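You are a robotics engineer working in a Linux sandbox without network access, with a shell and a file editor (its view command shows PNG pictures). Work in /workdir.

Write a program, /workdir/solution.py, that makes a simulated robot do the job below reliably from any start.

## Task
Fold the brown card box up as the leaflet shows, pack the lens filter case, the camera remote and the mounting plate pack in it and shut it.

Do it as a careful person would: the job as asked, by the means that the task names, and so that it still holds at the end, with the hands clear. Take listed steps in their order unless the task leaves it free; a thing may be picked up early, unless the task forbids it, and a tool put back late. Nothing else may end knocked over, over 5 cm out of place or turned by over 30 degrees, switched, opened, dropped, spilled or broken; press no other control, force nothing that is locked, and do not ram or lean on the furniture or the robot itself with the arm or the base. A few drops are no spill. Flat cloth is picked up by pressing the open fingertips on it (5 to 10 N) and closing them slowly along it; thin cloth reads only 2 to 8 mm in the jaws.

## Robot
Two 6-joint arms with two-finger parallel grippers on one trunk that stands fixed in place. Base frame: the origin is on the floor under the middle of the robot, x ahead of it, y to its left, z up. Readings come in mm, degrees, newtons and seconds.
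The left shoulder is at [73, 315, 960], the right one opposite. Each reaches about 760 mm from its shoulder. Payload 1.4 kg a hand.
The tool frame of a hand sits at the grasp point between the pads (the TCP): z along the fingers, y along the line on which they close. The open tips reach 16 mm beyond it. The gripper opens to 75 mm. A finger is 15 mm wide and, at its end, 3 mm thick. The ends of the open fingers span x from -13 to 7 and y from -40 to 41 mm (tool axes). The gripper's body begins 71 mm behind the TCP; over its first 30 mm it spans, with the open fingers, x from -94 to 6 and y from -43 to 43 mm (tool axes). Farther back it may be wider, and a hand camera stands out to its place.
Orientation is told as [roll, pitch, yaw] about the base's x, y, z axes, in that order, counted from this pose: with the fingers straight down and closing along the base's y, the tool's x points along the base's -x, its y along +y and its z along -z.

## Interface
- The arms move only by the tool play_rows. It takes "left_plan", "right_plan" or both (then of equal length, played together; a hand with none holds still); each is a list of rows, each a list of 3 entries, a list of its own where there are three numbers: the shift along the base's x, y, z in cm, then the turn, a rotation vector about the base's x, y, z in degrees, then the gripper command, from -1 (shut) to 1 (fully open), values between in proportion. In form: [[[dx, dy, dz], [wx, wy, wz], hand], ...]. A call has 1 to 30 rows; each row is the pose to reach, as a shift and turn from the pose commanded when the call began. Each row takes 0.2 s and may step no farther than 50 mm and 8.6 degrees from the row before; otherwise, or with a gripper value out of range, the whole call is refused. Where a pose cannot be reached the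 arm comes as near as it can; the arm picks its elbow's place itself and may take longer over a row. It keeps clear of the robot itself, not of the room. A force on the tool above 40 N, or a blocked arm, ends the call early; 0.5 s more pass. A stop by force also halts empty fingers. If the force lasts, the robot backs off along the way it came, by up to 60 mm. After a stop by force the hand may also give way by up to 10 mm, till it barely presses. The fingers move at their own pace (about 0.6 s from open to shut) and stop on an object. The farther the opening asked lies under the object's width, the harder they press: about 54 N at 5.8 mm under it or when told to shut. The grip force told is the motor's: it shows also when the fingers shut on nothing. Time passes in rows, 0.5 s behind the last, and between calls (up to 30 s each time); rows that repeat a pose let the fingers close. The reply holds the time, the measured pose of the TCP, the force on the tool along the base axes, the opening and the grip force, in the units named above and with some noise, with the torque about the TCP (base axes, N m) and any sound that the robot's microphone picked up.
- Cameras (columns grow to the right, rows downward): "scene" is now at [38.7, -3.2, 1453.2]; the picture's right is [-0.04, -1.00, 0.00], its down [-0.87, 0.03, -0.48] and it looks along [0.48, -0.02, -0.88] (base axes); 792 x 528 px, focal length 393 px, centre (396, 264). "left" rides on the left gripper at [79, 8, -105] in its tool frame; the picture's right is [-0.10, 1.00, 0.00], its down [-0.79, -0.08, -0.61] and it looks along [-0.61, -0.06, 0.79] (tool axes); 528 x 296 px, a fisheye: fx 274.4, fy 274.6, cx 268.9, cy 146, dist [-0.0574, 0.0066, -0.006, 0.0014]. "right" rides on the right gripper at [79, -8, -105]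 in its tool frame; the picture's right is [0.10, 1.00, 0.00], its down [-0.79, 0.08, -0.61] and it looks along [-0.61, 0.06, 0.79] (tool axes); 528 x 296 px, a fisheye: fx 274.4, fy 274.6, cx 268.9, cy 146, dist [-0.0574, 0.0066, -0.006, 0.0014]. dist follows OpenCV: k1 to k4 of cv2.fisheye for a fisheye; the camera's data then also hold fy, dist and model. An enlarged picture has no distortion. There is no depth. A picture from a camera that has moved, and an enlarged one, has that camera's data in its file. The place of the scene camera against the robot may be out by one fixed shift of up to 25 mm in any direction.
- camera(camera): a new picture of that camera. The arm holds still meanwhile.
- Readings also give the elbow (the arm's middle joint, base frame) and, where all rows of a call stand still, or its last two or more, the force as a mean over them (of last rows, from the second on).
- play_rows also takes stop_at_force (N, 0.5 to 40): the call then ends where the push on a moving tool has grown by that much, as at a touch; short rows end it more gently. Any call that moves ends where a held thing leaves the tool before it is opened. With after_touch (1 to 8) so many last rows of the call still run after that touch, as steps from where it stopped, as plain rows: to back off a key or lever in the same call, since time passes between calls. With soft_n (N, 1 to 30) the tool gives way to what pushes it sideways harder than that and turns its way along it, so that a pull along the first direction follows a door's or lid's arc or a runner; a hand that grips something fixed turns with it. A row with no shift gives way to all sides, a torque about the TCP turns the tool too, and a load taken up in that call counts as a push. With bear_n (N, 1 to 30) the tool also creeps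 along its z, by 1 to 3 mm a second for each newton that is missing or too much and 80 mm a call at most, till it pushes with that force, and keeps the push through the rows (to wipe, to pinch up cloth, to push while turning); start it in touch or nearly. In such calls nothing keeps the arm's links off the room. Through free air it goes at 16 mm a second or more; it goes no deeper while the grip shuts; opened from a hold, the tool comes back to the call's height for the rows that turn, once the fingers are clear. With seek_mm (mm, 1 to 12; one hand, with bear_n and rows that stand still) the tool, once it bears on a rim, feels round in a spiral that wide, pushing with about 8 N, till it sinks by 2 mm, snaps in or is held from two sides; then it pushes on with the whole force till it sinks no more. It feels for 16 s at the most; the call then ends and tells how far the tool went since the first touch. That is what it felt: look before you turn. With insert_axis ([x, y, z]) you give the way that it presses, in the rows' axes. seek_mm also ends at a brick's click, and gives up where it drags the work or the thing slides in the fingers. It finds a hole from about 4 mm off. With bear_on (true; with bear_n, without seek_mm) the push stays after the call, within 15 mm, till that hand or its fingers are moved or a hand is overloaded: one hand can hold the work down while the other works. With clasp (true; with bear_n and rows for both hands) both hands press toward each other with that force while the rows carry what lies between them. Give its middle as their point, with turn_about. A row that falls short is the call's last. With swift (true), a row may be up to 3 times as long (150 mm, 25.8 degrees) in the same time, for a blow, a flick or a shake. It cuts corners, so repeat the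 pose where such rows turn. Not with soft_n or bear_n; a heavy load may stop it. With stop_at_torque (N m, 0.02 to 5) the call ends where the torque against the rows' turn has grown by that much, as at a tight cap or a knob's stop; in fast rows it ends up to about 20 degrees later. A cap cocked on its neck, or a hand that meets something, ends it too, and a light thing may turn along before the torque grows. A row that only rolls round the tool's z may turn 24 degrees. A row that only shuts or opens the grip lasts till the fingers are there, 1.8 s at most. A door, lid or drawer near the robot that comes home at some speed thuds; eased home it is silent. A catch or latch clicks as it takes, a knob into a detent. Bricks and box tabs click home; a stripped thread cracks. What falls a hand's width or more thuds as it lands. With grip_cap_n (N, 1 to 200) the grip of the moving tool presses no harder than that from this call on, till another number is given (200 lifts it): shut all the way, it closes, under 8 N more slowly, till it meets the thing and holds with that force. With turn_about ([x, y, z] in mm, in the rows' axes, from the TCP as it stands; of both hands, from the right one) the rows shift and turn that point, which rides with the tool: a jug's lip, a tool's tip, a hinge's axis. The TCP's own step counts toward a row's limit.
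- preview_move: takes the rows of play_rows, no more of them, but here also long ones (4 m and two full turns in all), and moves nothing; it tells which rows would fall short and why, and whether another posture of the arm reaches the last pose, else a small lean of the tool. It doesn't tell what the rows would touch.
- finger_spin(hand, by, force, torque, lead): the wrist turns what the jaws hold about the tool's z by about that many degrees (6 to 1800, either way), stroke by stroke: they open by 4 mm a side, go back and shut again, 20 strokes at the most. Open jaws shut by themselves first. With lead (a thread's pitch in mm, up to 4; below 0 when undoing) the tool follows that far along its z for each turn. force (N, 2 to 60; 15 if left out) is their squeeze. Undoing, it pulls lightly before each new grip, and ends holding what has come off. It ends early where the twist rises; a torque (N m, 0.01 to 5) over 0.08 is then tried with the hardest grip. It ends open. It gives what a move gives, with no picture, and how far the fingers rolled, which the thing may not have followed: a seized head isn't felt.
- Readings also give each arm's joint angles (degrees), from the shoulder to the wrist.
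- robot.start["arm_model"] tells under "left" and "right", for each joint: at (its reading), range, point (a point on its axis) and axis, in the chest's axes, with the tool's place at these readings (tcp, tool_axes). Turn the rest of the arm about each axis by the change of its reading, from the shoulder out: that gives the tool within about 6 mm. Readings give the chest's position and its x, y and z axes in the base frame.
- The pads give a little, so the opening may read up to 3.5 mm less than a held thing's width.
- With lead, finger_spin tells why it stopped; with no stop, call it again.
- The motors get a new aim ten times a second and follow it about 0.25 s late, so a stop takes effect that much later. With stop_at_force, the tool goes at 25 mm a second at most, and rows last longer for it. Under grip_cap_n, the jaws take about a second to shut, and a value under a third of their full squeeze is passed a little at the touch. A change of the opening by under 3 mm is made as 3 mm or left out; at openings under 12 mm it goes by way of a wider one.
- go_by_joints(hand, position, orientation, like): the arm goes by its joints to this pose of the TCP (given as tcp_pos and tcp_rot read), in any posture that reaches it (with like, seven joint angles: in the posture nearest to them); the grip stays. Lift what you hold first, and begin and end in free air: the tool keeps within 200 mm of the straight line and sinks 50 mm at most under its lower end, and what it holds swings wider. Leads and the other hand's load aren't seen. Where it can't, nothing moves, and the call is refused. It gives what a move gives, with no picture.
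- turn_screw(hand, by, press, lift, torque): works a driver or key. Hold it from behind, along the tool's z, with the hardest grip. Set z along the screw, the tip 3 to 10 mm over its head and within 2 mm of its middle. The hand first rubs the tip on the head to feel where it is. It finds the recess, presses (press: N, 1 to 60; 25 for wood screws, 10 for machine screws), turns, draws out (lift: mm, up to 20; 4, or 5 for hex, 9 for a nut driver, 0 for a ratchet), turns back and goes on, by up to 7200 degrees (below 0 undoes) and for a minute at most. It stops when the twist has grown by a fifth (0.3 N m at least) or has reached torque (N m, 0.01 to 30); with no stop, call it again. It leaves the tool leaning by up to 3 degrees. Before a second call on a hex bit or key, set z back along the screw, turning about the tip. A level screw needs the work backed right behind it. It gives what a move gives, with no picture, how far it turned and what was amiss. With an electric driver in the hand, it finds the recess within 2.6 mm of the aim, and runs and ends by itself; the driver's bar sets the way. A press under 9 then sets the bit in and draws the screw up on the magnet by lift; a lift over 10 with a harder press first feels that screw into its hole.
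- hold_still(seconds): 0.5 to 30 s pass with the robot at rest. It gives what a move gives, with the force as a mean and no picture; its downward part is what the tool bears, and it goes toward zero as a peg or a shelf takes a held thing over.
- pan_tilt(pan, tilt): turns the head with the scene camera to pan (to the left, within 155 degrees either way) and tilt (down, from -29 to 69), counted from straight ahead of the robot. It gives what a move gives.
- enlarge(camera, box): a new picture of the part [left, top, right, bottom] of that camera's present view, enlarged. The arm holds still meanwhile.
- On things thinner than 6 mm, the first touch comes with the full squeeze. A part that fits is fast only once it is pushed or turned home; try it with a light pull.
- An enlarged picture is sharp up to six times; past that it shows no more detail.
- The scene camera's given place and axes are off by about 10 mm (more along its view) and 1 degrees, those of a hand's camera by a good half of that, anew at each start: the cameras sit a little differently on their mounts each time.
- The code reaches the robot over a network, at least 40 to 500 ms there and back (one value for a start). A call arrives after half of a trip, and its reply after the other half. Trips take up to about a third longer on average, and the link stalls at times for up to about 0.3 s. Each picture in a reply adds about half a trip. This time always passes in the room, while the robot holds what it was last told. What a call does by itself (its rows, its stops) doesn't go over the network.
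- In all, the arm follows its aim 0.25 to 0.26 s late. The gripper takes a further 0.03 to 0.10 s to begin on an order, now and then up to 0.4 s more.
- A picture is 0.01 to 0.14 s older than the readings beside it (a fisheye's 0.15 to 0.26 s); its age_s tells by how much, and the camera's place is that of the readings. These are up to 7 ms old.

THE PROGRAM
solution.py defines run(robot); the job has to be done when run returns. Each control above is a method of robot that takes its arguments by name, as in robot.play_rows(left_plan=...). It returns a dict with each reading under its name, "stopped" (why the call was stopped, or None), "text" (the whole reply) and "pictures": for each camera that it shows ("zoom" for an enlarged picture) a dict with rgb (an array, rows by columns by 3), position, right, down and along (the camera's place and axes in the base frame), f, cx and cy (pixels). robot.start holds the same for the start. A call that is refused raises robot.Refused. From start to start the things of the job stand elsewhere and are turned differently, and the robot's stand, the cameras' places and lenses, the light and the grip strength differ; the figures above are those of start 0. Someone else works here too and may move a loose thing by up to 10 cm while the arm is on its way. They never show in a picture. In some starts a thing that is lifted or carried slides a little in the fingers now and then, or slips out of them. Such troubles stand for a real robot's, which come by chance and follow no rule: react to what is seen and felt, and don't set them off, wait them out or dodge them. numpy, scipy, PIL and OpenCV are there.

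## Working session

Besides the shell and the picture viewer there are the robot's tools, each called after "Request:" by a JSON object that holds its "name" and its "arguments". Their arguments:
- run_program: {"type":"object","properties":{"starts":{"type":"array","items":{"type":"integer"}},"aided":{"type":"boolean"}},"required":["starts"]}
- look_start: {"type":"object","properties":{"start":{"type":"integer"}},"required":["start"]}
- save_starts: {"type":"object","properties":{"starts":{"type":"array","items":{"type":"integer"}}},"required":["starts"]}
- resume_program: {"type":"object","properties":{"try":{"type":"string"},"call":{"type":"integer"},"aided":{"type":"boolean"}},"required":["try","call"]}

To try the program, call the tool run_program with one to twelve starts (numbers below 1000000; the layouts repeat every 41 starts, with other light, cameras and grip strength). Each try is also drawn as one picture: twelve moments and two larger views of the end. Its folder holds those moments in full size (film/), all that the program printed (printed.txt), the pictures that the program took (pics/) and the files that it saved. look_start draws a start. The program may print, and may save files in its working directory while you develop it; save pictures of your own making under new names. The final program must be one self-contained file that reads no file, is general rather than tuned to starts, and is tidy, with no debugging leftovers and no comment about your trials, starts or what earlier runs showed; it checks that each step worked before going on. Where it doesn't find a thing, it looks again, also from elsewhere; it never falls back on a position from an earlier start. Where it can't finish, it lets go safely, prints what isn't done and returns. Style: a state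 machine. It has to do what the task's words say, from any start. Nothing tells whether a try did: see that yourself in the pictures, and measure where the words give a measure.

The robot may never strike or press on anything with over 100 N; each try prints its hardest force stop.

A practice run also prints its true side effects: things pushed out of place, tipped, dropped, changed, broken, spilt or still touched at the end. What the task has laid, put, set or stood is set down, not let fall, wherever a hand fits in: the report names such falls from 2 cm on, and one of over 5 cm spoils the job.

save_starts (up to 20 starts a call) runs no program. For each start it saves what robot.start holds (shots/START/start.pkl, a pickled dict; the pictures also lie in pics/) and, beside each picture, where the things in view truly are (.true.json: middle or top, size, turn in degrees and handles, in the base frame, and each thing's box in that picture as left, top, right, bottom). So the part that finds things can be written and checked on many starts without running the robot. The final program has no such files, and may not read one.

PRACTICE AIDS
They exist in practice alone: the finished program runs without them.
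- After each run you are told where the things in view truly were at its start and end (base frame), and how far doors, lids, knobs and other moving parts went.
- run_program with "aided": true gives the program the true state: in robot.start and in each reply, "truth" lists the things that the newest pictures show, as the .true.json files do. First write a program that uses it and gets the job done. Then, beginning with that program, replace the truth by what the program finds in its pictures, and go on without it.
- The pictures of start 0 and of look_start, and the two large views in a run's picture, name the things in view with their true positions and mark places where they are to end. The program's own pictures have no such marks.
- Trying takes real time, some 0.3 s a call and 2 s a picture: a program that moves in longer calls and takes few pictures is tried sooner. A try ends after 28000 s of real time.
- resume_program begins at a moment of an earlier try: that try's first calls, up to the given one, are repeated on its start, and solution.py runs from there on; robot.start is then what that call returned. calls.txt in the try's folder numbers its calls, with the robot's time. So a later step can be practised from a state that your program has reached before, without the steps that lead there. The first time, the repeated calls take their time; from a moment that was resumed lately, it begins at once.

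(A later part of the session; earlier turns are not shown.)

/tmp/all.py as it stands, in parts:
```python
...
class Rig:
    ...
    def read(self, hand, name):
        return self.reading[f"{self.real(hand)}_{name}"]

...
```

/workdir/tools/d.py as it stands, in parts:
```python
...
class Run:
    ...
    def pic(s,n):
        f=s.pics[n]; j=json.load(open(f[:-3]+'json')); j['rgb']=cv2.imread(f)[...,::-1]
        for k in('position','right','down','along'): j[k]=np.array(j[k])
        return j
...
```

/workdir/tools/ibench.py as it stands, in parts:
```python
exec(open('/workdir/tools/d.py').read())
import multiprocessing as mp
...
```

```bash
cd /workdir; tools/Q 101 | sed 's/{[0-9]* [a-z_ ]*stopped in row [0-9]* ([a-z]* ): the held thing left the tool} //g; s/[nf]f=[0-9]*,\?//g; s/(TRUE@[0-9]*\( [nf]f:90\)*)//g' | sed 's/  end.*c2=/  c2=/'
```

```text
## 42 S(517,162,16) edge261 pk:pack put:pack30 D {167 move stopped in row 4 (left ): 40 N } p n=9 p n=18 F n=80 p p f=20(TRUE@269 f:13) F f=82 n=82,fb=91,nb=92 p f=82,c3=14 LF c1=45,c3=44 RF f=88 C  p nw=10 p nw=20 F nw=66(TRUE@453 nw:80) fl nw=89 fl nw=96 p fw=21(TRUE@500 fw:15) F fw=80 fl fw=92 p fl=13 F fl=81 {568 move carry left out of reach, row 1 the arm can't take that pose from this posture; short by 0.} C RB c4=32,c5=14 pk:case put:case  pk:remote put:remote pk:pack put:pack SH nw=82,fl=51,c4=86,c5=96(TRUE@681 nf:90 nw:96 fl:88) 
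  c2=85 c3=94 nw=96 fw=92 fl=88 c4=88 c5=92 case [ 38.5 -20.4] z3 t0 remote [-25.3 32.3] z3 t0 pack [-34.3 -25.5] z3 t0
## 43 S(499,105,-7) edge201 pk:case put:case30 D D p n=15,c1=2,nw=4 F n=84 C n=82 p p f=13 F f=86 n=85,f=87,fb=91,nb=91 p c3=9 p c3=16 LF c1=48,c3=40 RF C  p nw=14 F nw=80 fl nw=92 p fw=15 F fw=83 fl fw=93 p fl=13 F fl=81 C  RB fb=90,c1=94,c4=32,c5=13(TRUE@575 ff:90 POS [1.  4.2] -0.1) pk:case put:case pk:remote put:remote pk:pack put:pack SH fl=57,c4=84,c5=96(TRUE@665 nf:90 fl:88) 
  c2=84 c3=95 nw=93 fw=91 fl=88 c4=88 c5=92 case [ 39.3 -19.3] z3 t0 remote [-26.6 33.5] z3 t0 pack [-31.6 -22.6] z3 t0
## 47 S(335,121,-4) edge186 D D D p f=20(TRUE@184 f:13) F f=82 C n=0,f=77 p n=9 p n=18 {253 move stopped in row 3 (left ): 40 N } F@249=FALSE n=20 p n=24 F n=65,f=70,q0.64(TRUE@290 n:82) n=82,f=66 F f=83 n=83,f=85,fb=92,nb=96 p c3=13 LF c1=45,c3=44 RF C  p nw=14 F nw=78 fl nw=91 p fw=11 p fw=23 F fw=80 fl fw=92 p fl=14 F fl=81 C RB c4=32,c5=14 pk:case put:case@613=FALSE pk:case put:case pk:remote put:remote pk:pack put:pack30 pk:pack put:pack30 C pk:pack put:pack C SH fl=49,c4=88,c5=96(TRUE@773 nf:90 fl:87) 
  c2=84 c3=95 nw=91 fw=92 fl=87 c4=88 c5=93 case [ 42. -22.] z3 t0 remote [-18. 30.] z3 t0 pack [-39. -28.] z3 t0
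## 48 S(400,144,-22) edge195 pk:remote put:remote30 D D D p f=9 p f=23(TRUE@222 f:16) F f=83,q0.64 C n=0,f=81 p n=5,q0.62 p n=16,q0.64 F n=78,f=70 F n=80,f=82 f=86,fb=90,nb=94 p c3=11 p c3=20 LF c1=48,c3=44 RF C  {451 move stopped in row 4 (right ): 40 N } p nw=8 p nw=20 F nw=78 fl nw=92 p fw=16 F fw=81 fl fw=92 p fl=12 p fl=22 F fl=80 C RB nw=88,c4=35,c5=9 pk:remote put:remote pk:case put:case <680 hover pack (597,-313,34) | true (594,-321,-147) z0 tilt0> pk:pack put:pack SH fl=48,c4=89,c5=96(TRUE@724 fl:88) 
  c2=84 c3=95 nw=92 fw=92 fl=88 c4=88 c5=92 case [ 42.5 -20.1] z3 t0 remote [-26.4 33.2] z3 t0 pack [-34.2 -27.5] z3 t0
## 50 S(423,124,-11) edge267 pk:pack put:pack30 D D D D p n=10 D p n=16 F n=81 p p f=4 p f=21(TRUE@342 f:15) F n=80,f=82 n=82,f=84,fb=88,nb=90 p c3=12 p c3=17 LF c1=40,c3=52(TRUE@457 c3:45) RF  C p nw=13 F nw=78 fl nw=93 p p p fw=20 F fw=79 fl fw=90 fl fw=94 p fl=16 F fl=80 C RB c4=32,c5=14 pk:case put:case pk:remote put:remote pk:pack put:pack SH fl=48,c4=92,c5=95(TRUE@815 nf:90 ff:90 fl:88) 
  c2=84 c3=95 nw=92 fw=96 fl=88 c4=88 c5=92 case [ 44.3 -21.6] z3 t0 remote [-23.9 32.9] z3 t0 pack [-35.9 -25.8] z3 t0
## 53 S(444,64,12) edge264 pk:remote put:remote30 D p n=14 F n=82 p f=14 F f=85 fb=91,nb=91 p f=84,c3=9 p c3=18 {309 move stopped in row 7 (left ): 40 N } LF@304=FALSE c3=24 p c3=28 C LF c1=48,c3=45 RF C p nw=15,fw=2 F nw=79 fl nw=93 p fw=20 F fw=81 fl fw=93 p fl=14 F fl=80 C RB c1=92,c4=32,c5=13 pk:remote put:remote pk:case put:case pk:pack put:pack SH fb=87,fl=48,c4=90,c5=96(TRUE@641 nf:90 ff:90 fl:88) 
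  c2=85 c3=94 nw=92 fw=92 fl=88 c4=88 c5=92 case [ 40.3 -18.3] z3 t0 remote [-24.6 33.6] z3 t0 pack [-35.6 -23.6] z3 t0
## 56 S(363,15,13) edge192 pk:case put:case30 D D p f=14 F f=82 C f=79 p n=8 p n=19 {256 move left out of reach, row 1 the arm would meet the robot's body; short by 7.0 mm and 1.0 degr} F@252=FALSE p n=24, F n=65,f=70,nb=3,nw=0,q0.59(TRUE@295 n:81) n=80,f=65,nb=0 F n=83,f=82,c1=2 f=84,fb=92,nb=92 p c3=14 LF c1=44,c3=45 RF C  p nw=12 p nw=22 F nw=80 fl nw=94 p fw=16 F fw=82 fl fw=92 p fl=12 p fl=22 F fl=81 C RB c4=34,c5=10 pk:case put:case pk:remote@650=FALSE pk:remote {667 move stopped in row 9 (left ): 40 N } put:remote30 pk:remote put:remote pk:pack put:pack SH fl=49,c4=88,c5=96(TRUE@744 nf:90 ff:90 fl:88) 
  c2=85 c3=95 nw=93 fw=91 fl=88 c4=88 c5=92 case [ 45. -23.] z3 t0 remote [-27. 30.] z3 t0 pack [-39. -29.] z3 t0
## 57 S(386,117,0) edge186 D p f=13 F f=86 C f=84 {192 move stopped in row 3 (left ): 40 N } p n=14,nw=2 F@206=FALSE n=23,f=78,c1=2,nw=4(TRUE@214 n:16 POS [-4.9  1.3] 0.5) p n=26,f=82, {244 move left out of reach, row 12 joint 6 at its end ; short by 3.0 mm and 2.0 degrees)} F n=79,f=72,nw=3 F n=81,f=86 n=84,f=88,fb=88,nb=90 p f=86,c3=7 p c3=17 LF c1=45,c3=48 RF fw=3 pk:pack put:pack30  C fw=2 p nw=16 F nw=66(TRUE@451 nw:79) fl nw=90 fl nw=96 p fw=16 F fw=82 fl fw=94 p fl=14 F fl=80 C RB c1=93,c4=32,c5=14 pk:case put:case  pk:remote put:remote C fl=78 pk:pack put:pack  C SH fl=52,c4=88,c5=96(TRUE@703 fl:87) 
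  c2=84 c3=95 nw=97 fw=93 fl=87 c4=88 c5=93 case [ 39.4 -20.3] z3 t0 remote [-22.6 32.6] z3 t0 pack [-39.6 -24.7] z3 t0
## 58 S(448,-5,-17) edge300 pk:case put:case30 pk:remote put:remote30 D D p n=14,f=2,c1=2,nw=2 F n=82,c1=1 p f=18 F n=80,f=82 n=82,f=84,fb=92,nb=90 p f=82,c3=10 p c3=18 LF c1=46,c3=46 RF  C {404 move stopped in row 1 (right ): 40 N } p p nw=10 p nw=22 F nw=80 fl nw=94 p fw=18 F fw=80 fl fw=92 p fl=14 F fl=82 C RB c4=32,c5=13 pk:case put:case pk:remote put:remote pk:pack put:pack SH fl=56,c4=84,c5=94(TRUE@707 fl:88) 
  c2=84 c3=95 nw=93 fw=93 fl=88 c4=88 c5=92 case [ 44.4 -22.2] z3 t0 remote [-27.6 33.5] z3 t0 pack [-40.6 -24.7] z3 t0
## 59 S(482,256,-34) edge291 left views 14 D D p n=10 p n=16,nb=2 F n=63,(TRUE@206 n:81) n=82 p f=18(TRUE@229 f:12) F n=85,f=77,nb=0,c1=3,fw=4(TRUE@243 f:85) f=82,fb=91,nb=90,c1=1(TRUE@285 nf:88) p f=81,c3=9 p c3=14 LF c1=45,c3=44 RF fl=2 C p nw=11 p nw=18 F nw=80 fl nw=93 p p fw=22(TRUE@502 fw:14) F fw=78 fl fw=90 fl fw=93 p fl=16 F fl=81 C RB c1=92,c4=32,c5=13 pk:case put:case fl=78 <634 hover remote None | true (729,435,-6) z0 tilt0> RAKE <643 zoom remote None | true (617,415,-7) z0 tilt0> pk:remote put:remote30 <669 hover remote None | true (563,434,-81) z0 tilt0> <674 zoom remote None | true (563,434,-81) z0 tilt0> pk:remote put:remote pk:pack put:pack SH nw=86,fl=46,c4=92,c5=96(TRUE@744 nw:92 fl:88) 
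  c2=85 c3=94 nw=92 fw=96 fl=88 c4=88 c5=92 case [ 36.4 -22.4] z3 t0 remote [-32.6 33.4] z3 t0 pack [-37.6 -24.7] z3 t0
## 60 S(322,103,-18) edge165 pk:pack put:pack30 n=2 D D D D p pk:case put:case30 D p D p p f=8 p f=19 F f=85 C f=82 p n=16,f=80,nw=2 {384 move the left forearm leant on something, up to 5 N} F n=81,f=78 n=84,f=86,fb=90,nb=92 p c3=8 p c3=15 LF c1=44,c3=48 RF  C n=88, p nw=6 p nw=18 F nw=77 fl nw=90 p fw=6 p fw=18 F fw=82 fl fw=92 p fl=12 p fl=21 F fl=81 C  RB c4=34,c5=9 pk:case put:case@755=FALSE n=90 pk:remote put:remote pk:case put:case {809 move stopped in row 5 (right ): 40 N } pk:pack put:pack SH nw=96,fl=58,c4=92,c5=90(TRUE@849 fl:88) 
  c2=84 c3=95 nw=91 fw=92 fl=88 c4=88 c5=92 case [ 42.4 -23.3] z3 t0 remote [-29.6 32.5] z3 t0 pack [-40.6 -25.7] z3 t0
## 61 S(405,113,-8) edge210 pk:case put:case30 D nw=2 D p n=9 p n=18 F n=82 p p f=15 F f=82 n=84,f=84,fb=92,nb=91 p f=82,c3=8 p c3=20 LF c1=48,c3=40 RF  C p nw=14 F nw=78 fl nw=92 p fw=14 F fw=80 fl fw=94 p fl=14 F fl=80 C RB c1=91,c4=32,c5=13 pk:case put:case pk:remote put:remote pk:pack put:pack SH fl=55,c4=84,c5=95(TRUE@668 fl:88) 
  c2=83 c3=96 nw=92 fw=93 fl=88 c4=88 c5=92 case [ 37.7 -18.7] z3 t0 remote [-24.1 31.2] z3 t0 pack [-37.1 -27.3] z3 t0
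```

```bash
cd /workdir && for f in runs/08[3-9]*/log.txt runs/09[0-9]*/log.txt runs/10*/log.txt; do grep -q " put .*False" $f && { echo "== $f"; grep -B2 -A4 " put .*False" $f | grep -v "^--" | cut -c1-130; }; done 2>/dev/null | head -90; sed -n '/^6[45][0-9] pick/,/^70/p' runs/101_start56/log.txt | cut -c1-160 | head -14; awk '$1>=648 && $1<=674' runs/101_start56/trace.txt | cut -c1-130
```

```text
== runs/094_start15/log.txt
619 pick lens filter case -> True
  ! 624 go put stopped in row 4 (left hand): the held thing left the tool
623 put lens filter case 85 -> False
    628 (425,128,-2)  | true nf:90
    631 items case (311,430,12) 
    631 items remote (624,330,161) | true (628,325,161) z0 tilt0
634 pick lens filter case -> True
== runs/094_start20/log.txt
133 pick lens filter case -> True
  ! 139 go put stopped in row 15 (left hand): the held thing left the tool
137 put lens filter case 30 -> False
    142 (404,112,-9) 
    145 items case (387,437,-1) 
    145 items pack (495,-470,126) | true (490,-472,-54) z0 tilt0
145 drag (404,112,-9) (395,140,10) 210.0
== runs/099_start21/log.txt
362 pick mounting plate pack -> True
  ! 368 move stopped in row 1 (right hand): the held thing left the tool
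366 put mounting plate pack 30 -> False
    372 (395,136,14)  | true ff:90
    375 items pack (558,-339,166) | true (555,-342,166) z0 tilt0
    378 hover pack (560,-338,-14) | true (555,-342,166) z0 tilt0
378 pick mounting plate pack -> True
== runs/099_start23/log.txt
611 pick lens filter case -> True
  ! 617 move stopped in row 4 (left hand): the held thing left the tool
615 put lens filter case 85 -> False
    621 (425,129,-1) ff=88 | true nf:90 c1:90 POS [-0.9  3.6] 0.5
    624 items case (359,393,32) 
    627 hover case (361,396,118) | true (358,394,28) z0 tilt0
627 pick lens filter case -> True
  ! 632 move stopped in row 4 (left hand): the held thing left the tool
631 put lens filter case 85 -> False
    636 (425,129,-1)  | true nf:90 c1:90 POS [-1.   3.7] 0.5
    639 items case (351,389,42) 
    642 hover remote (641,395,23) | true (645,391,23) z0 tilt0
642 pick camera remote -> True
== runs/099_start27/log.txt
678 pick mounting plate pack -> True
  ! 683 move stopped in row 6 (right hand): the held thing left the tool
682 put mounting plate pack 226.4 -> False
    687 (400,14,1) fl=78
    690 items pack (299,-444,64) 
693 pick mounting plate pack -> True
697 put mounting plate pack 227.1 -> True
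== runs/099_start34/log.txt
603 pick mounting plate pack -> True
  ! 608 move stopped in row 5 (right hand): the held thing left the tool
607 put mounting plate pack 227.5 -> False
    612 (423,131,-1)  | true nf:90
    615 items pack (584,-460,81) 
    618 hover pack (579,-463,81) 
618 pick mounting plate pack -> True
== runs/100_start46/log.txt
643 pick mounting plate pack -> True
  ! 648 move stopped in row 5 (right hand): the held thing left the tool
647 put mounting plate pack 227.5 -> False
    652 (429,134,-1)  | true nf:90 ff:90
    655 items pack (401,-491,-51) | true (405,-490,130) z0 tilt0
    658 hover pack (400,-491,129) | true (405,-490,130) z0 tilt0
  ! 661 move stopped in row 5 (right hand): the force on the tool passed its limit at 40 N (the readings are from after the stop)
== runs/101_start47/log.txt
609 pick lens filter case -> True
  ! 614 move stopped in row 5 (left hand): the held thing left the tool
613 put lens filter case 85 -> False
    618 (424,130,-1)  | true nf:90 ff:90
    621 items case (561,452,21) 
    624 hover case (565,450,18) | true (560,453,-162) z0 tilt0
624 pick lens filter case -> True
== runs/101_start60/log.txt
751 pick lens filter case -> True
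  ! 757 move stopped in row 4 (left hand): the held thing left the tool
755 put lens filter case 85 -> False
    761 (422,134,-1) n=90 | true nf:90 ff:90
    764 items case (314,413,35) 
767 pick camera remote -> True
771 put camera remote 85 -> True
650 pick camera remote -> False
    656 (419,127,-1)  | true nf:90 ff:90
    659 items remote (625,331,162) | true (627,327,161) z0 tilt0
662 pick camera remote -> True
  ! 667 move stopped in row 9 (left hand): the force on the tool passed its limit at 40 N (the readings are from after the stop)
666 put camera remote 30 -> True
    675 (419,127,-1)  | true nf:90 ff:90
    678 items remote (335,314,273) 
681 pick camera remote -> True
685 put camera remote 85 -> True
    695 (419,127,-1)  | true nf:90 ff:90
    698 items remote (394,157,268) 
    701 hover pack (313,-399,108) | true (310,-396,-73) z0 tilt0
701 pick mounting plate pack -> True
649 reach_for 1737 l out [-30.8  63.6] in [29.7 63.2] w 60.5 roll 0.4 pc -5 sq 0 F [ 0.7 -0.2  0.6] 
651 pick 1742 l out [-29.   33.9] in [31.5 34.3] w 60.5 roll -0.4 pc 5 sq 0 F [0.7 0.1 0.3] 
653 pick 1744 l out [-40.8  21.2] in [19.7 19.2] w 60.5 roll 1.9 pc 13 sq 0 F [-0.2 -0.7 14.9] 
654 pick 1752 l out [-30.1  74.9] in [30.4 75.2] w 60.5 roll -0.3 pc -22 sq 0 F [ 0.1  0.6 -1.8] 
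661 reach_for 1737 l out [-30.3  60.9] in [30.2 61.2] w 60.5 roll -0.2 pc -5 sq 0 F [0.6 0.1 0. ] 
663 pick 1742 l out [-31.4  36.3] in [29.1 36.2] w 60.5 roll 0.1 pc 2 sq 0 F [-3.8 -3.  -0.5] 
665 pick 1744 l out [-25.9  -3.6] in [34.3 -2.8] w 60.2 roll -0.7 pc -31 sq 0 F [2.6 0.7 6.3] 
666 pick 1748 l out [-16.5  -1.4] in [16.8 -1.6] w 33.3 roll 0.3 pc 15 sq 26 F [-1.3 -1.2  1.3] 
667 put 1768 l out [-15.8  35.4] in [12.5 18.1] w 33.3 roll 31.3 pc 8 sq 27 F [1.8 0.6 1.4] STOP
668 put 1768 l out [260.3  22.5] in [242.6  22.7] w 33.3 roll -0.3 pc -5 sq 27 F [-0.8 -0.4 -1.3] 
670 put 1773 l out [-17.5  10.5] in [15.8 10.3] w 33.3 roll 0.3 pc 3 sq 26 F [ 0.3 -0.9 -0.2] 
671 put 1774 l out [-17.3   0.5] in [16.   0.3] w 33.3 roll 0.2 pc 7 sq 26 F [ 0.1 -0.   5.8] 
672 put 1776 l out [-22.6   1.8] in [20.8  1.7] w 43.4 roll 0.2 pc 0 sq 0 F [-0.4  0.1 -0.5] 
673 put 1777 l out [-21.6  77.2] in [21.8 77.1] w 43.4 roll 0.1 pc -1 sq 0 F [-0.3  0.5 -1. ] 
```

```bash
cd /workdir && sed -n '/put camera remote 30/,+9p' runs/101_start59/log.txt | cut -c1-140; python3 - <<'E'
exec(open('/workdir/tools/d.py').read())
r=Run('101_start59'); ks=[k for k in r.pics if 664<=k<=680 or k==634]; print([(k,r.pics[k][-12:]) for k in ks])
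ims=[]
for k in ks[:9]:
    im=cv2.resize(r.pic(k)['rgb'][...,::-1],(480,320),interpolation=cv2.INTER_AREA); cv2.putText(im,str(k),(5,20),0,.7,(0,0,255),2); ims.append(im)
while len(ims)%3: ims.append(ims[0]*0)
cv2.imwrite('/workdir/view/a.png',np.vstack([np.hstack(ims[i:i+3]) for i in range(0,len(ims),3)]))
E
```

```text
654 put camera remote 30 -> True
    663 (421,132,-2)  | true nf:90 ff:90 POS [-1.5  2.4] -0.0
    666 items remote (561,360,281) 
    669 hover remote None | true (563,434,-81) z0 tilt0
    672 (421,132,-2)  | true nf:90 ff:90 POS [-1.5  2.4] -0.0
    674 zoom remote None | true (563,434,-81) z0 tilt0
    678 items remote (564,433,279) 
681 pick camera remote -> True
685 put camera remote 85 -> True
    694 (421,132,-2)  | true nf:90 ff:90 POS [-1.5  2.4] -0.0
[(678, '733_zoom.png'), (677, '732_zoom.png'), (676, '731_zoom.png'), (675, '30_scene.png'), (674, '729_zoom.png'), (673, '728_zoom.png'), (672, '727_zoom.png'), (669, '724_left.png'), (666, '721_zoom.png'), (665, '720_zoom.png'), (664, '719_zoom.png'), (634, '688_left.png')]
```

View /workdir/view/a.png

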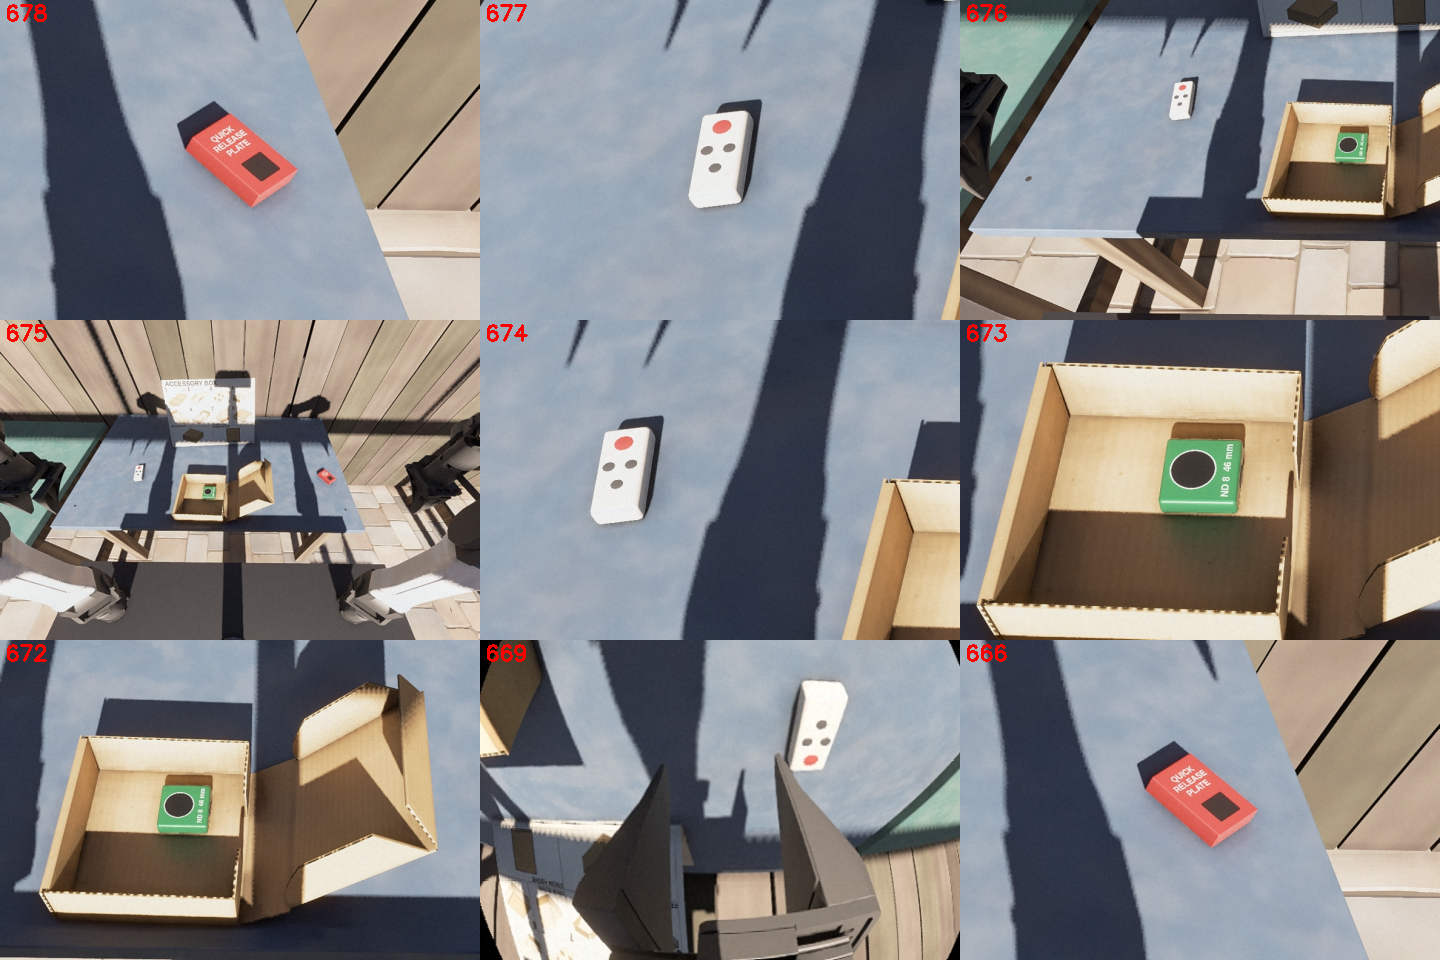

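```bash
cd /workdir && cat src/[a-z]_*.py > solution.py && cp solution.py /tmp/final_v1.py && python3 -c "import ast;ast.parse(open('solution.py').read())" && wc -l solution.py && grep -n "truth\|open(\|pickle\|print(\|start " solution.py | head -20
```

```text
2165 solution.py
414:        start = self.sent[hand]
749:            out *= np.sign(out @ (start - outline.mean(axis=0)))
751:            rows += [(start + (end - start) * (step + 0.5) / count, out, index) for step in range(count)]
1503:        start = max(20, box.angles[name])
1657:            lid = start + way * (along + np.sqrt(along**2 - length(wall - start)**2 + 73**2))
1792:        """The easiest way (plane, roll, start) to slide a thing. The first spot to start from is the best."""
1794:                   for start in starts for hand in HANDS for side in (1, -1) for roll in (20, 35, 42, 50, 57)]
1796:        for plane, roll, start in options:
1797:            keys = (start - 8, 8, roll), (start, 70, roll), (start + length(shift), 8, roll)
1807:        plane.go(plane.pose(start + distance, z, roll, 0, push=(1.5, -3)), step=12, rest=1)
1865:            print("The box is folded, packed and shut.")
1870:            print(f"Stopped: {trouble}. Not done: {'; '.join(left)}.")
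1962:        plane, roll, start = self.hands.raking_way(item, shift, starts)
1981:        start = items[name].origin
1984:        crowding = sum(self.crowding(name, items, start + share * shifts, ()) for share in (0.5, 1))
2088:        for name, start in (("near wing", places["near wing"]), ("far wing", places["lid"])):
```

Request:
{"name": "run_program", "arguments": {"starts": [40,104,105,106,107,108,109,110,111,112,113,114]}}

```text
start 40: the program ran to its end; ended at 949 s after 678 calls; force stops 0; side effects: none; picture: runs/102_start40/film.png
truly, at the start (base frame, mm): brown card box middle [524.0, 48.0, 741.0], turned -166.0 degrees; lens filter case middle [399.0, 424.0, 748.0], turned -124.0 degrees; brown card box inside top [524.0, 47.0, 743.0], turned -166.0 degrees; camera remote middle [396.0, 323.0, 748.0], turned -130.0 degrees; mounting plate pack middle [559.0, -430.0, 748.0], turned -153.0 degrees; brown card box right front ear middle [378.0, 134.0, 741.0], turned to -0.0 degrees (shut 90.0, open 0.0); brown card box right back ear middle [434.0, -95.0, 741.0], turned to 0.0 degrees (shut 90.0, open 0.0); brown card box inner wall middle [479.0, 230.0, 741.0], turned to -0.0 degrees (shut 90.0, open 0.0); brown card box wall top middle [487.0, 198.0, 741.0], turned to -0.0 degrees (shut 90.0, open 0.0); brown card box right side middle [406.0, 19.0, 741.0], turned to -0.0 degrees (shut 90.0, open 0.0); brown card box front wall middle [495.0, 166.0, 741.0], turned to -0.0 degrees (shut 90.0, open 0.0); brown card box right lid wing middle [474.0, -212.0, 741.0], turned to 0.0 degrees (shut 90.0, open 0.0); brown card box back wall middle [553.0, -69.0, 741.0], turned to -0.0 degrees (shut 90.0, open 0.0); brown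 card box lid middle [580.0, -182.0, 741.0], turned to 0.0 degrees (shut 90.0, open 0.0); brown card box left front ear middle [613.0, 192.0, 741.0], turned to -0.0 degrees (shut 90.0, open 0.0); brown card box left side middle [641.0, 77.0, 741.0], turned to 0.0 degrees (shut 90.0, open 0.0)
truly, at the end (base frame, mm): brown card box middle [428.0, 133.0, 741.0], turned 178.0 degrees; lens filter case middle [469.0, 111.0, 751.0], turned -91.0 degrees; brown card box wall top middle [430.0, 221.0, 801.0], turned to 84.5 degrees (shut 90.0, open 0.0); brown card box front wall middle [431.0, 224.0, 771.0], turned to 89.5 degrees (shut 90.0, open 0.0); brown card box lid flap middle [430.0, 213.0, 778.0], turned to 88.3 degrees (shut 90.0, open 0.0); brown card box inner wall middle [430.0, 217.0, 772.0], turned to 94.8 degrees (shut 90.0, open 0.0); brown card box right lid wing middle [342.0, 132.0, 778.0], turned to 91.6 degrees (shut 90.0, open 0.0); brown card box right side middle [336.0, 135.0, 771.0], turned to 89.5 degrees (shut 90.0, open 0.0); brown card box lid middle [428.0, 125.0, 802.0], turned to 91.5 degrees (shut 90.0, open 0.0)
truly, parts that move: brown card box right front ear turns from 90 (shut) to 0 (open) degrees: -0 at the start, -6.5 to 150.5 on the way, 89.6 at the end; brown card box right back ear turns from 90 (shut) to 0 (open) degrees: 0 at the start, -6.6 to 156.7 on the way, 89.6 at the end; brown card box inner wall turns from 90 (shut) to 0 (open) degrees: -0 at the start, -0.4 to 120.2 on the way, 94.8 at the end; brown card box wall top turns from 90 (shut) to 0 (open) degrees: -0 at the start, -0.7 to 89 on the way, 84.5 at the end; brown card box right side turns from 90 (shut) to 0 (open) degrees: -0 at the start, -0 to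 139 on the way, 89.5 at the end; brown card box front wall turns from 90 (shut) to 0 (open) degrees: -0 at the start, -0.2 to 90.8 on the way, 89.5 at the end; brown card box right lid wing turns from 90 (shut) to 0 (open) degrees: 0 at the start, 0 to 155.5 on the way, 91.6 at the end; brown card box back wall turns from 90 (shut) to 0 (open) degrees: -0 at the start, -0.7 to 90.4 on the way, 87.8 at the end
The box is folded, packed and shut.

start 104: the program ran to its end; ended at 945 s after 709 calls; force stops 1, the hardest at 40 N; side effects: none; picture: runs/102_start104/film.png
truly, at the start (base frame, mm): brown card box middle [472.0, 70.0, 741.0], turned -173.0 degrees; lens filter case middle [618.0, 372.0, 748.0], turned 60.0 degrees; brown card box inside top [472.0, 68.0, 743.0], turned -173.0 degrees; camera remote middle [661.0, 276.0, 748.0], turned -17.0 degrees; mounting plate pack middle [418.0, -402.0, 748.0], turned -171.0 degrees; brown card box right back ear middle [367.0, -62.0, 741.0], turned to 0.0 degrees (shut 90.0, open 0.0); brown card box right lid wing middle [393.0, -183.0, 741.0], turned to 0.0 degrees (shut 90.0, open 0.0); brown card box right side middle [351.0, 54.0, 741.0], turned to -0.0 degrees (shut 90.0, open 0.0); brown card box right front ear middle [337.0, 171.0, 741.0], turned to -0.0 degrees (shut 90.0, open 0.0); brown card box back wall middle [487.0, -51.0, 741.0], turned to -0.0 degrees (shut 90.0, open 0.0); brown card box inner wall middle [448.0, 255.0, 741.0], turned to -0.0 degrees (shut 90.0, open 0.0); brown card box wall top middle [452.0, 223.0, 741.0], turned to -0.0 degrees (shut 90.0, open 0.0); brown card box front wall middle [456.0, 190.0, 741.0], turned to -0.0 degrees (shut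 90.0, open 0.0); brown card box lid middle [502.0, -166.0, 741.0], turned to 0.0 degrees (shut 90.0, open 0.0); brown card box lid flap middle [516.0, -276.0, 741.0], turned to 0.0 degrees (shut 90.0, open 0.0); brown card box left front ear middle [577.0, 202.0, 741.0], turned to -0.0 degrees (shut 90.0, open 0.0)
truly, at the end (base frame, mm): brown card box middle [433.0, 114.0, 741.0], turned 176.0 degrees; lens filter case middle [476.0, 89.0, 751.0], turned -3.0 degrees; brown card box wall top middle [440.0, 202.0, 801.0], turned to 84.3 degrees (shut 90.0, open 0.0); brown card box front wall middle [440.0, 205.0, 771.0], turned to 89.6 degrees (shut 90.0, open 0.0); brown card box lid flap middle [439.0, 194.0, 778.0], turned to 88.5 degrees (shut 90.0, open 0.0); brown card box inner wall middle [439.0, 198.0, 772.0], turned to 95.0 degrees (shut 90.0, open 0.0); brown card box right lid wing middle [347.0, 117.0, 779.0], turned to 91.5 degrees (shut 90.0, open 0.0); brown card box right side middle [342.0, 121.0, 771.0], turned to 89.5 degrees (shut 90.0, open 0.0); brown card box lid middle [433.0, 107.0, 802.0], turned to 91.2 degrees (shut 90.0, open 0.0)
truly, parts that move: brown card box right back ear turns from 90 (shut) to 0 (open) degrees: 0 at the start, -6 to 156.4 on the way, 89.6 at the end; brown card box right lid wing turns from 90 (shut) to 0 (open) degrees: 0 at the start, 0 to 155.9 on the way, 91.5 at the end; brown card box right side turns from 90 (shut) to 0 (open) degrees: -0 at the start, -0 to 138.6 on the way, 89.5 at the end; brown card box right front ear turns from 90 (shut) to 0 (open) degrees: -0 at the start, -5.8 to 150.7 on the way, 89.6 at the end; brown card box back wall turns from 90 (shut) to 0 (open) degrees: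 -0 at the start, -0.6 to 90.4 on the way, 87.8 at the end; brown card box inner wall turns from 90 (shut) to 0 (open) degrees: -0 at the start, -0.4 to 120.5 on the way, 95 at the end; brown card box wall top turns from 90 (shut) to 0 (open) degrees: -0 at the start, -0 to 89 on the way, 84.3 at the end; brown card box front wall turns from 90 (shut) to 0 (open) degrees: -0 at the start, -0.2 to 90.6 on the way, 89.6 at the end
The box is folded, packed and shut.

start 105: the program ran to its end; ended at 1011 s after 768 calls; force stops 0; side effects: none; picture: runs/102_start105/film.png
truly, at the start (base frame, mm): brown card box middle [440.0, 11.0, 741.0], turned 177.0 degrees; lens filter case middle [490.0, 355.0, 748.0], turned -106.0 degrees; brown card box inside top [439.0, 9.0, 743.0], turned 177.0 degrees; camera remote middle [646.0, 381.0, 748.0], turned 22.0 degrees; mounting plate pack middle [405.0, -450.0, 748.0], turned 142.0 degrees; brown card box right back ear middle [313.0, -101.0, 741.0], turned to 0.0 degrees (shut 90.0, open 0.0); brown card box right side middle [319.0, 17.0, 741.0], turned to -0.0 degrees (shut 90.0, open 0.0); brown card box back wall middle [433.0, -110.0, 741.0], turned to -0.0 degrees (shut 90.0, open 0.0); brown card box right lid wing middle [317.0, -225.0, 741.0], turned to 0.0 degrees (shut 90.0, open 0.0); brown card box lid middle [428.0, -226.0, 741.0], turned to 0.0 degrees (shut 90.0, open 0.0); brown card box right front ear middle [325.0, 134.0, 741.0], turned to -0.0 degrees (shut 90.0, open 0.0); brown card box left back ear middle [554.0, -113.0, 741.0], turned to 0.0 degrees (shut 90.0, open 0.0); brown card box front wall middle [446.0, 132.0, 741.0], turned to -0.0 degrees (shut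 90.0, open 0.0); brown card box left side middle [561.0, 5.0, 741.0], turned to 0.0 degrees (shut 90.0, open 0.0); brown card box left lid wing middle [537.0, -236.0, 741.0], turned to 0.0 degrees (shut 90.0, open 0.0); brown card box lid flap middle [422.0, -337.0, 741.0], turned to 0.0 degrees (shut 90.0, open 0.0)
truly, at the end (base frame, mm): brown card box middle [423.0, 127.0, 741.0], turned 178.0 degrees; camera remote middle [398.0, 160.0, 751.0], turned 89.0 degrees; brown card box wall top middle [426.0, 216.0, 801.0], turned to 84.9 degrees (shut 90.0, open 0.0); brown card box front wall middle [426.0, 219.0, 771.0], turned to 89.5 degrees (shut 90.0, open 0.0); brown card box lid flap middle [425.0, 208.0, 777.0], turned to 88.3 degrees (shut 90.0, open 0.0); brown card box inner wall middle [426.0, 212.0, 772.0], turned to 94.4 degrees (shut 90.0, open 0.0); brown card box right side middle [331.0, 130.0, 771.0], turned to 89.6 degrees (shut 90.0, open 0.0); brown card box right lid wing middle [338.0, 127.0, 778.0], turned to 95.9 degrees (shut 90.0, open 0.0); brown card box lid middle [423.0, 120.0, 801.0], turned to 91.5 degrees (shut 90.0, open 0.0)
truly, parts that move: brown card box right back ear turns from 90 (shut) to 0 (open) degrees: 0 at the start, -6.8 to 156.7 on the way, 89.5 at the end; brown card box right side turns from 90 (shut) to 0 (open) degrees: -0 at the start, -0 to 139.1 on the way, 89.6 at the end; brown card box back wall turns from 90 (shut) to 0 (open) degrees: -0 at the start, -1 to 90.4 on the way, 87.8 at the end; brown card box right lid wing turns from 90 (shut) to 0 (open) degrees: 0 at the start, 0 to 161.7 on the way, 95.9 at the end; brown card box lid turns from 90 (shut) to 0 (open) degrees: 0 at the start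, -1.2 to 91.8 on the way, 91.5 at the end; brown card box right front ear turns from 90 (shut) to 0 (open) degrees: -0 at the start, -6.7 to 150.2 on the way, 89.6 at the end; brown card box left back ear turns from 90 (shut) to 0 (open) degrees: 0 at the start, -10.9 to 152 on the way, 89.5 at the end; brown card box front wall turns from 90 (shut) to 0 (open) degrees: -0 at the start, -0.2 to 90.6 on the way, 89.5 at the end
The box is folded, packed and shut.

start 106: the program ran to its end; ended at 1020 s after 674 calls; force stops 0; side effects: none; picture: runs/102_start106/film.png
truly, at the start (base frame, mm): brown card box middle [399.0, 17.0, 741.0], turned -170.0 degrees; lens filter case middle [528.0, 400.0, 748.0], turned 23.0 degrees; brown card box inside top [399.0, 15.0, 743.0], turned -170.0 degrees; camera remote middle [360.0, 359.0, 748.0], turned -141.0 degrees; mounting plate pack middle [495.0, -473.0, 748.0], turned 7.0 degrees; brown card box inner wall middle [367.0, 201.0, 741.0], turned to -0.0 degrees (shut 90.0, open 0.0); brown card box wall top middle [372.0, 169.0, 741.0], turned to -0.0 degrees (shut 90.0, open 0.0); brown card box front wall middle [378.0, 137.0, 741.0], turned to -0.0 degrees (shut 90.0, open 0.0); brown card box right back ear middle [299.0, -119.0, 741.0], turned to 0.0 degrees (shut 90.0, open 0.0); brown card box right side middle [279.0, -4.0, 741.0], turned to 0.0 degrees (shut 90.0, open 0.0); brown card box right front ear middle [259.0, 112.0, 741.0], turned to -0.0 degrees (shut 90.0, open 0.0); brown card box left front ear middle [498.0, 154.0, 741.0], turned to -0.0 degrees (shut 90.0, open 0.0); brown card box back wall middle [419.0, -102.0, 741.0], turned to -0.0 degrees (shut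 90.0, open 0.0); brown card box right lid wing middle [331.0, -239.0, 741.0], turned to 0.0 degrees (shut 90.0, open 0.0); brown card box lid middle [439.0, -217.0, 741.0], turned to 0.0 degrees (shut 90.0, open 0.0); brown card box left side middle [518.0, 38.0, 741.0], turned to 0.0 degrees (shut 90.0, open 0.0)
truly, at the end (base frame, mm): brown card box middle [422.0, 132.0, 741.0], turned 179.0 degrees; lens filter case middle [461.0, 110.0, 751.0], turned -93.0 degrees; brown card box wall top middle [424.0, 220.0, 801.0], turned to 84.9 degrees (shut 90.0, open 0.0); brown card box front wall middle [424.0, 224.0, 771.0], turned to 89.5 degrees (shut 90.0, open 0.0); brown card box inner wall middle [424.0, 216.0, 772.0], turned to 94.4 degrees (shut 90.0, open 0.0); brown card box lid flap middle [424.0, 212.0, 777.0], turned to 88.0 degrees (shut 90.0, open 0.0); brown card box right side middle [330.0, 134.0, 771.0], turned to 89.5 degrees (shut 90.0, open 0.0); brown card box right lid wing middle [335.0, 131.0, 778.0], turned to 92.4 degrees (shut 90.0, open 0.0); brown card box lid middle [421.0, 125.0, 801.0], turned to 91.7 degrees (shut 90.0, open 0.0)
truly, parts that move: brown card box inner wall turns from 90 (shut) to 0 (open) degrees: -0 at the start, -0.1 to 116.9 on the way, 94.4 at the end; brown card box wall top turns from 90 (shut) to 0 (open) degrees: -0 at the start, -0.3 to 89.4 on the way, 84.9 at the end; brown card box front wall turns from 90 (shut) to 0 (open) degrees: -0 at the start, -0.3 to 90.7 on the way, 89.5 at the end; brown card box right back ear turns from 90 (shut) to 0 (open) degrees: 0 at the start, -2.7 to 155.3 on the way, 89.5 at the end; brown card box right side turns from 90 (shut) to 0 (open) degrees: 0 at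 the start, 0 to 136.5 on the way, 89.5 at the end; brown card box right front ear turns from 90 (shut) to 0 (open) degrees: -0 at the start, -2.6 to 151.4 on the way, 89.6 at the end; brown card box left front ear turns from 90 (shut) to 0 (open) degrees: -0 at the start, -19.4 to 150.3 on the way, 89.6 at the end; brown card box back wall turns from 90 (shut) to 0 (open) degrees: -0 at the start, -0.7 to 90.4 on the way, 87.8 at the end
The box is folded, packed and shut.

start 107: the program ran to its end; ended at 1090 s after 636 calls; force stops 0; side effects: none; picture: runs/102_start107/film.png
truly, at the start (base frame, mm): brown card box middle [484.0, 116.0, 741.0], turned 179.0 degrees; lens filter case middle [505.0, 466.0, 748.0], turned 26.0 degrees; brown card box inside top [484.0, 115.0, 743.0], turned 179.0 degrees; camera remote middle [716.0, 333.0, 748.0], turned -109.0 degrees; mounting plate pack middle [392.0, -340.0, 748.0], turned -55.0 degrees; brown card box right lid wing middle [369.0, -122.0, 741.0], turned to 0.0 degrees (shut 90.0, open 0.0); brown card box right back ear middle [361.0, 1.0, 741.0], turned to 0.0 degrees (shut 90.0, open 0.0); brown card box lid middle [479.0, -121.0, 741.0], turned to 0.0 degrees (shut 90.0, open 0.0); brown card box back wall middle [482.0, -5.0, 741.0], turned to -0.0 degrees (shut 90.0, open 0.0); brown card box right side middle [363.0, 119.0, 741.0], turned to -0.0 degrees (shut 90.0, open 0.0); brown card box lid flap middle [477.0, -232.0, 741.0], turned to 0.0 degrees (shut 90.0, open 0.0); brown card box right front ear middle [366.0, 236.0, 741.0], turned to -0.0 degrees (shut 90.0, open 0.0); brown card box left lid wing middle [589.0, -127.0, 741.0], turned to 0.0 degrees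 (shut 90.0, open 0.0); brown card box left back ear middle [603.0, -4.0, 741.0], turned to 0.0 degrees (shut 90.0, open 0.0); brown card box front wall middle [487.0, 237.0, 741.0], turned to -0.0 degrees (shut 90.0, open 0.0); brown card box wall top middle [488.0, 270.0, 741.0], turned to -0.0 degrees (shut 90.0, open 0.0)
truly, at the end (base frame, mm): brown card box middle [423.0, 136.0, 741.0], turned 179.0 degrees; lens filter case middle [465.0, 114.0, 751.0], turned -3.0 degrees; camera remote middle [397.0, 171.0, 751.0], turned -91.0 degrees; brown card box wall top middle [425.0, 224.0, 801.0], turned to 84.9 degrees (shut 90.0, open 0.0); brown card box front wall middle [425.0, 228.0, 771.0], turned to 89.5 degrees (shut 90.0, open 0.0); brown card box inner wall middle [425.0, 220.0, 772.0], turned to 94.4 degrees (shut 90.0, open 0.0); brown card box lid flap middle [425.0, 216.0, 776.0], turned to 88.0 degrees (shut 90.0, open 0.0); brown card box right side middle [331.0, 138.0, 771.0], turned to 89.5 degrees (shut 90.0, open 0.0); brown card box right lid wing middle [337.0, 134.0, 778.0], turned to 92.6 degrees (shut 90.0, open 0.0); brown card box lid middle [423.0, 129.0, 801.0], turned to 91.8 degrees (shut 90.0, open 0.0)
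truly, parts that move: brown card box right lid wing turns from 90 (shut) to 0 (open) degrees: 0 at the start, 0 to 156.7 on the way, 92.6 at the end; brown card box right back ear turns from 90 (shut) to 0 (open) degrees: 0 at the start, -6.4 to 157.1 on the way, 90.3 at the end; brown card box lid turns from 90 (shut) to 0 (open) degrees: 0 at the start, -1.2 to 92.1 on the way, 91.8 at the end; brown card box back wall turns from 90 (shut) to 0 (open) degrees: -0 at the start, -0.6 to 90.4 on the way, 87.9 at the end; brown card box right side turns from 90 (shut) to 0 (open) degrees: -0 at the start, -0 to 138.9 on the way, 89.5 at the end; brown card box lid flap turns from 90 (shut) to 0 (open) degrees: 0 at the start, 0 to 137.1 on the way, 88 at the end; brown card box right front ear turns from 90 (shut) to 0 (open) degrees: -0 at the start, -6.3 to 150.3 on the way, 89.6 at the end; brown card box left lid wing turns from 90 (shut) to 0 (open) degrees: 0 at the start, 0 to 155.9 on the way, 92.4 at the end
The box is folded, packed and shut.

start 108: the program ran to its end; ended at 1014 s after 701 calls; force stops 1, the hardest at 40 N; side effects: none; picture: runs/102_start108/film.png
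truly, at the start (base frame, mm): brown card box middle [365.0, 184.0, 741.0], turned -164.0 degrees; lens filter case middle [243.0, 448.0, 748.0], turned -118.0 degrees; brown card box inside top [366.0, 183.0, 743.0], turned -164.0 degrees; camera remote middle [365.0, 482.0, 748.0], turned -29.0 degrees; mounting plate pack middle [226.0, -187.0, 748.0], turned 41.0 degrees; brown card box right back ear middle [282.0, 37.0, 741.0], turned to 0.0 degrees (shut 90.0, open 0.0); brown card box inner wall middle [313.0, 363.0, 741.0], turned to -0.0 degrees (shut 90.0, open 0.0); brown card box wall top middle [322.0, 332.0, 741.0], turned to -0.0 degrees (shut 90.0, open 0.0); brown card box right lid wing middle [327.0, -78.0, 741.0], turned to 0.0 degrees (shut 90.0, open 0.0); brown card box front wall middle [331.0, 301.0, 741.0], turned to -0.0 degrees (shut 90.0, open 0.0); brown card box right side middle [249.0, 150.0, 741.0], turned to -0.0 degrees (shut 90.0, open 0.0); brown card box back wall middle [399.0, 68.0, 741.0], turned to -0.0 degrees (shut 90.0, open 0.0); brown card box lid middle [432.0, -44.0, 741.0], turned to 0.0 degrees (shut 90.0, open 0.0); brown card box left front ear middle [448.0, 331.0, 741.0], turned to -0.0 degrees (shut 90.0, open 0.0); brown card box right front ear middle [216.0, 263.0, 741.0], turned to -0.0 degrees (shut 90.0, open 0.0); brown card box lid flap middle [463.0, -151.0, 741.0], turned to 0.0 degrees (shut 90.0, open 0.0)
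truly, at the end (base frame, mm): brown card box middle [422.0, 119.0, 741.0], turned 178.0 degrees; lens filter case middle [465.0, 99.0, 751.0], turned -92.0 degrees; mounting plate pack middle [381.0, 92.0, 751.0], turned 89.0 degrees; brown card box wall top middle [424.0, 208.0, 801.0], turned to 83.7 degrees (shut 90.0, open 0.0); brown card box front wall middle [424.0, 211.0, 771.0], turned to 89.6 degrees (shut 90.0, open 0.0); brown card box lid flap middle [424.0, 199.0, 778.0], turned to 88.4 degrees (shut 90.0, open 0.0); brown card box inner wall middle [424.0, 204.0, 772.0], turned to 95.6 degrees (shut 90.0, open 0.0); brown card box right lid wing middle [336.0, 119.0, 779.0], turned to 92.5 degrees (shut 90.0, open 0.0); brown card box right side middle [330.0, 122.0, 771.0], turned to 89.5 degrees (shut 90.0, open 0.0); brown card box lid middle [421.0, 112.0, 802.0], turned to 91.3 degrees (shut 90.0, open 0.0)
truly, parts that move: brown card box right back ear turns from 90 (shut) to 0 (open) degrees: 0 at the start, -7.5 to 156.9 on the way, 90.1 at the end; brown card box inner wall turns from 90 (shut) to 0 (open) degrees: -0 at the start, -0.1 to 121.2 on the way, 95.6 at the end; brown card box wall top turns from 90 (shut) to 0 (open) degrees: -0 at the start, -0.1 to 87.7 on the way, 83.7 at the end; brown card box right lid wing turns from 90 (shut) to 0 (open) degrees: 0 at the start, 0 to 156.8 on the way, 92.5 at the end; brown card box front wall turns from 90 (shut) to 0 (open) degrees: -0 at the start, -0.2 to 90.5 on the way, 89.6 at the end; brown card box right side turns from 90 (shut) to 0 (open) degrees: -0 at the start, -0 to 139.7 on the way, 89.5 at the end; brown card box back wall turns from 90 (shut) to 0 (open) degrees: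 -0 at the start, -0.6 to 90.4 on the way, 87.9 at the end; brown card box lid turns from 90 (shut) to 0 (open) degrees: 0 at the start, -1.2 to 91.9 on the way, 91.3 at the end
The box is folded, packed and shut.

start 109: the program ran to its end; ended at 1082 s after 735 calls; force stops 0; side effects: none; picture: runs/102_start109/film.png
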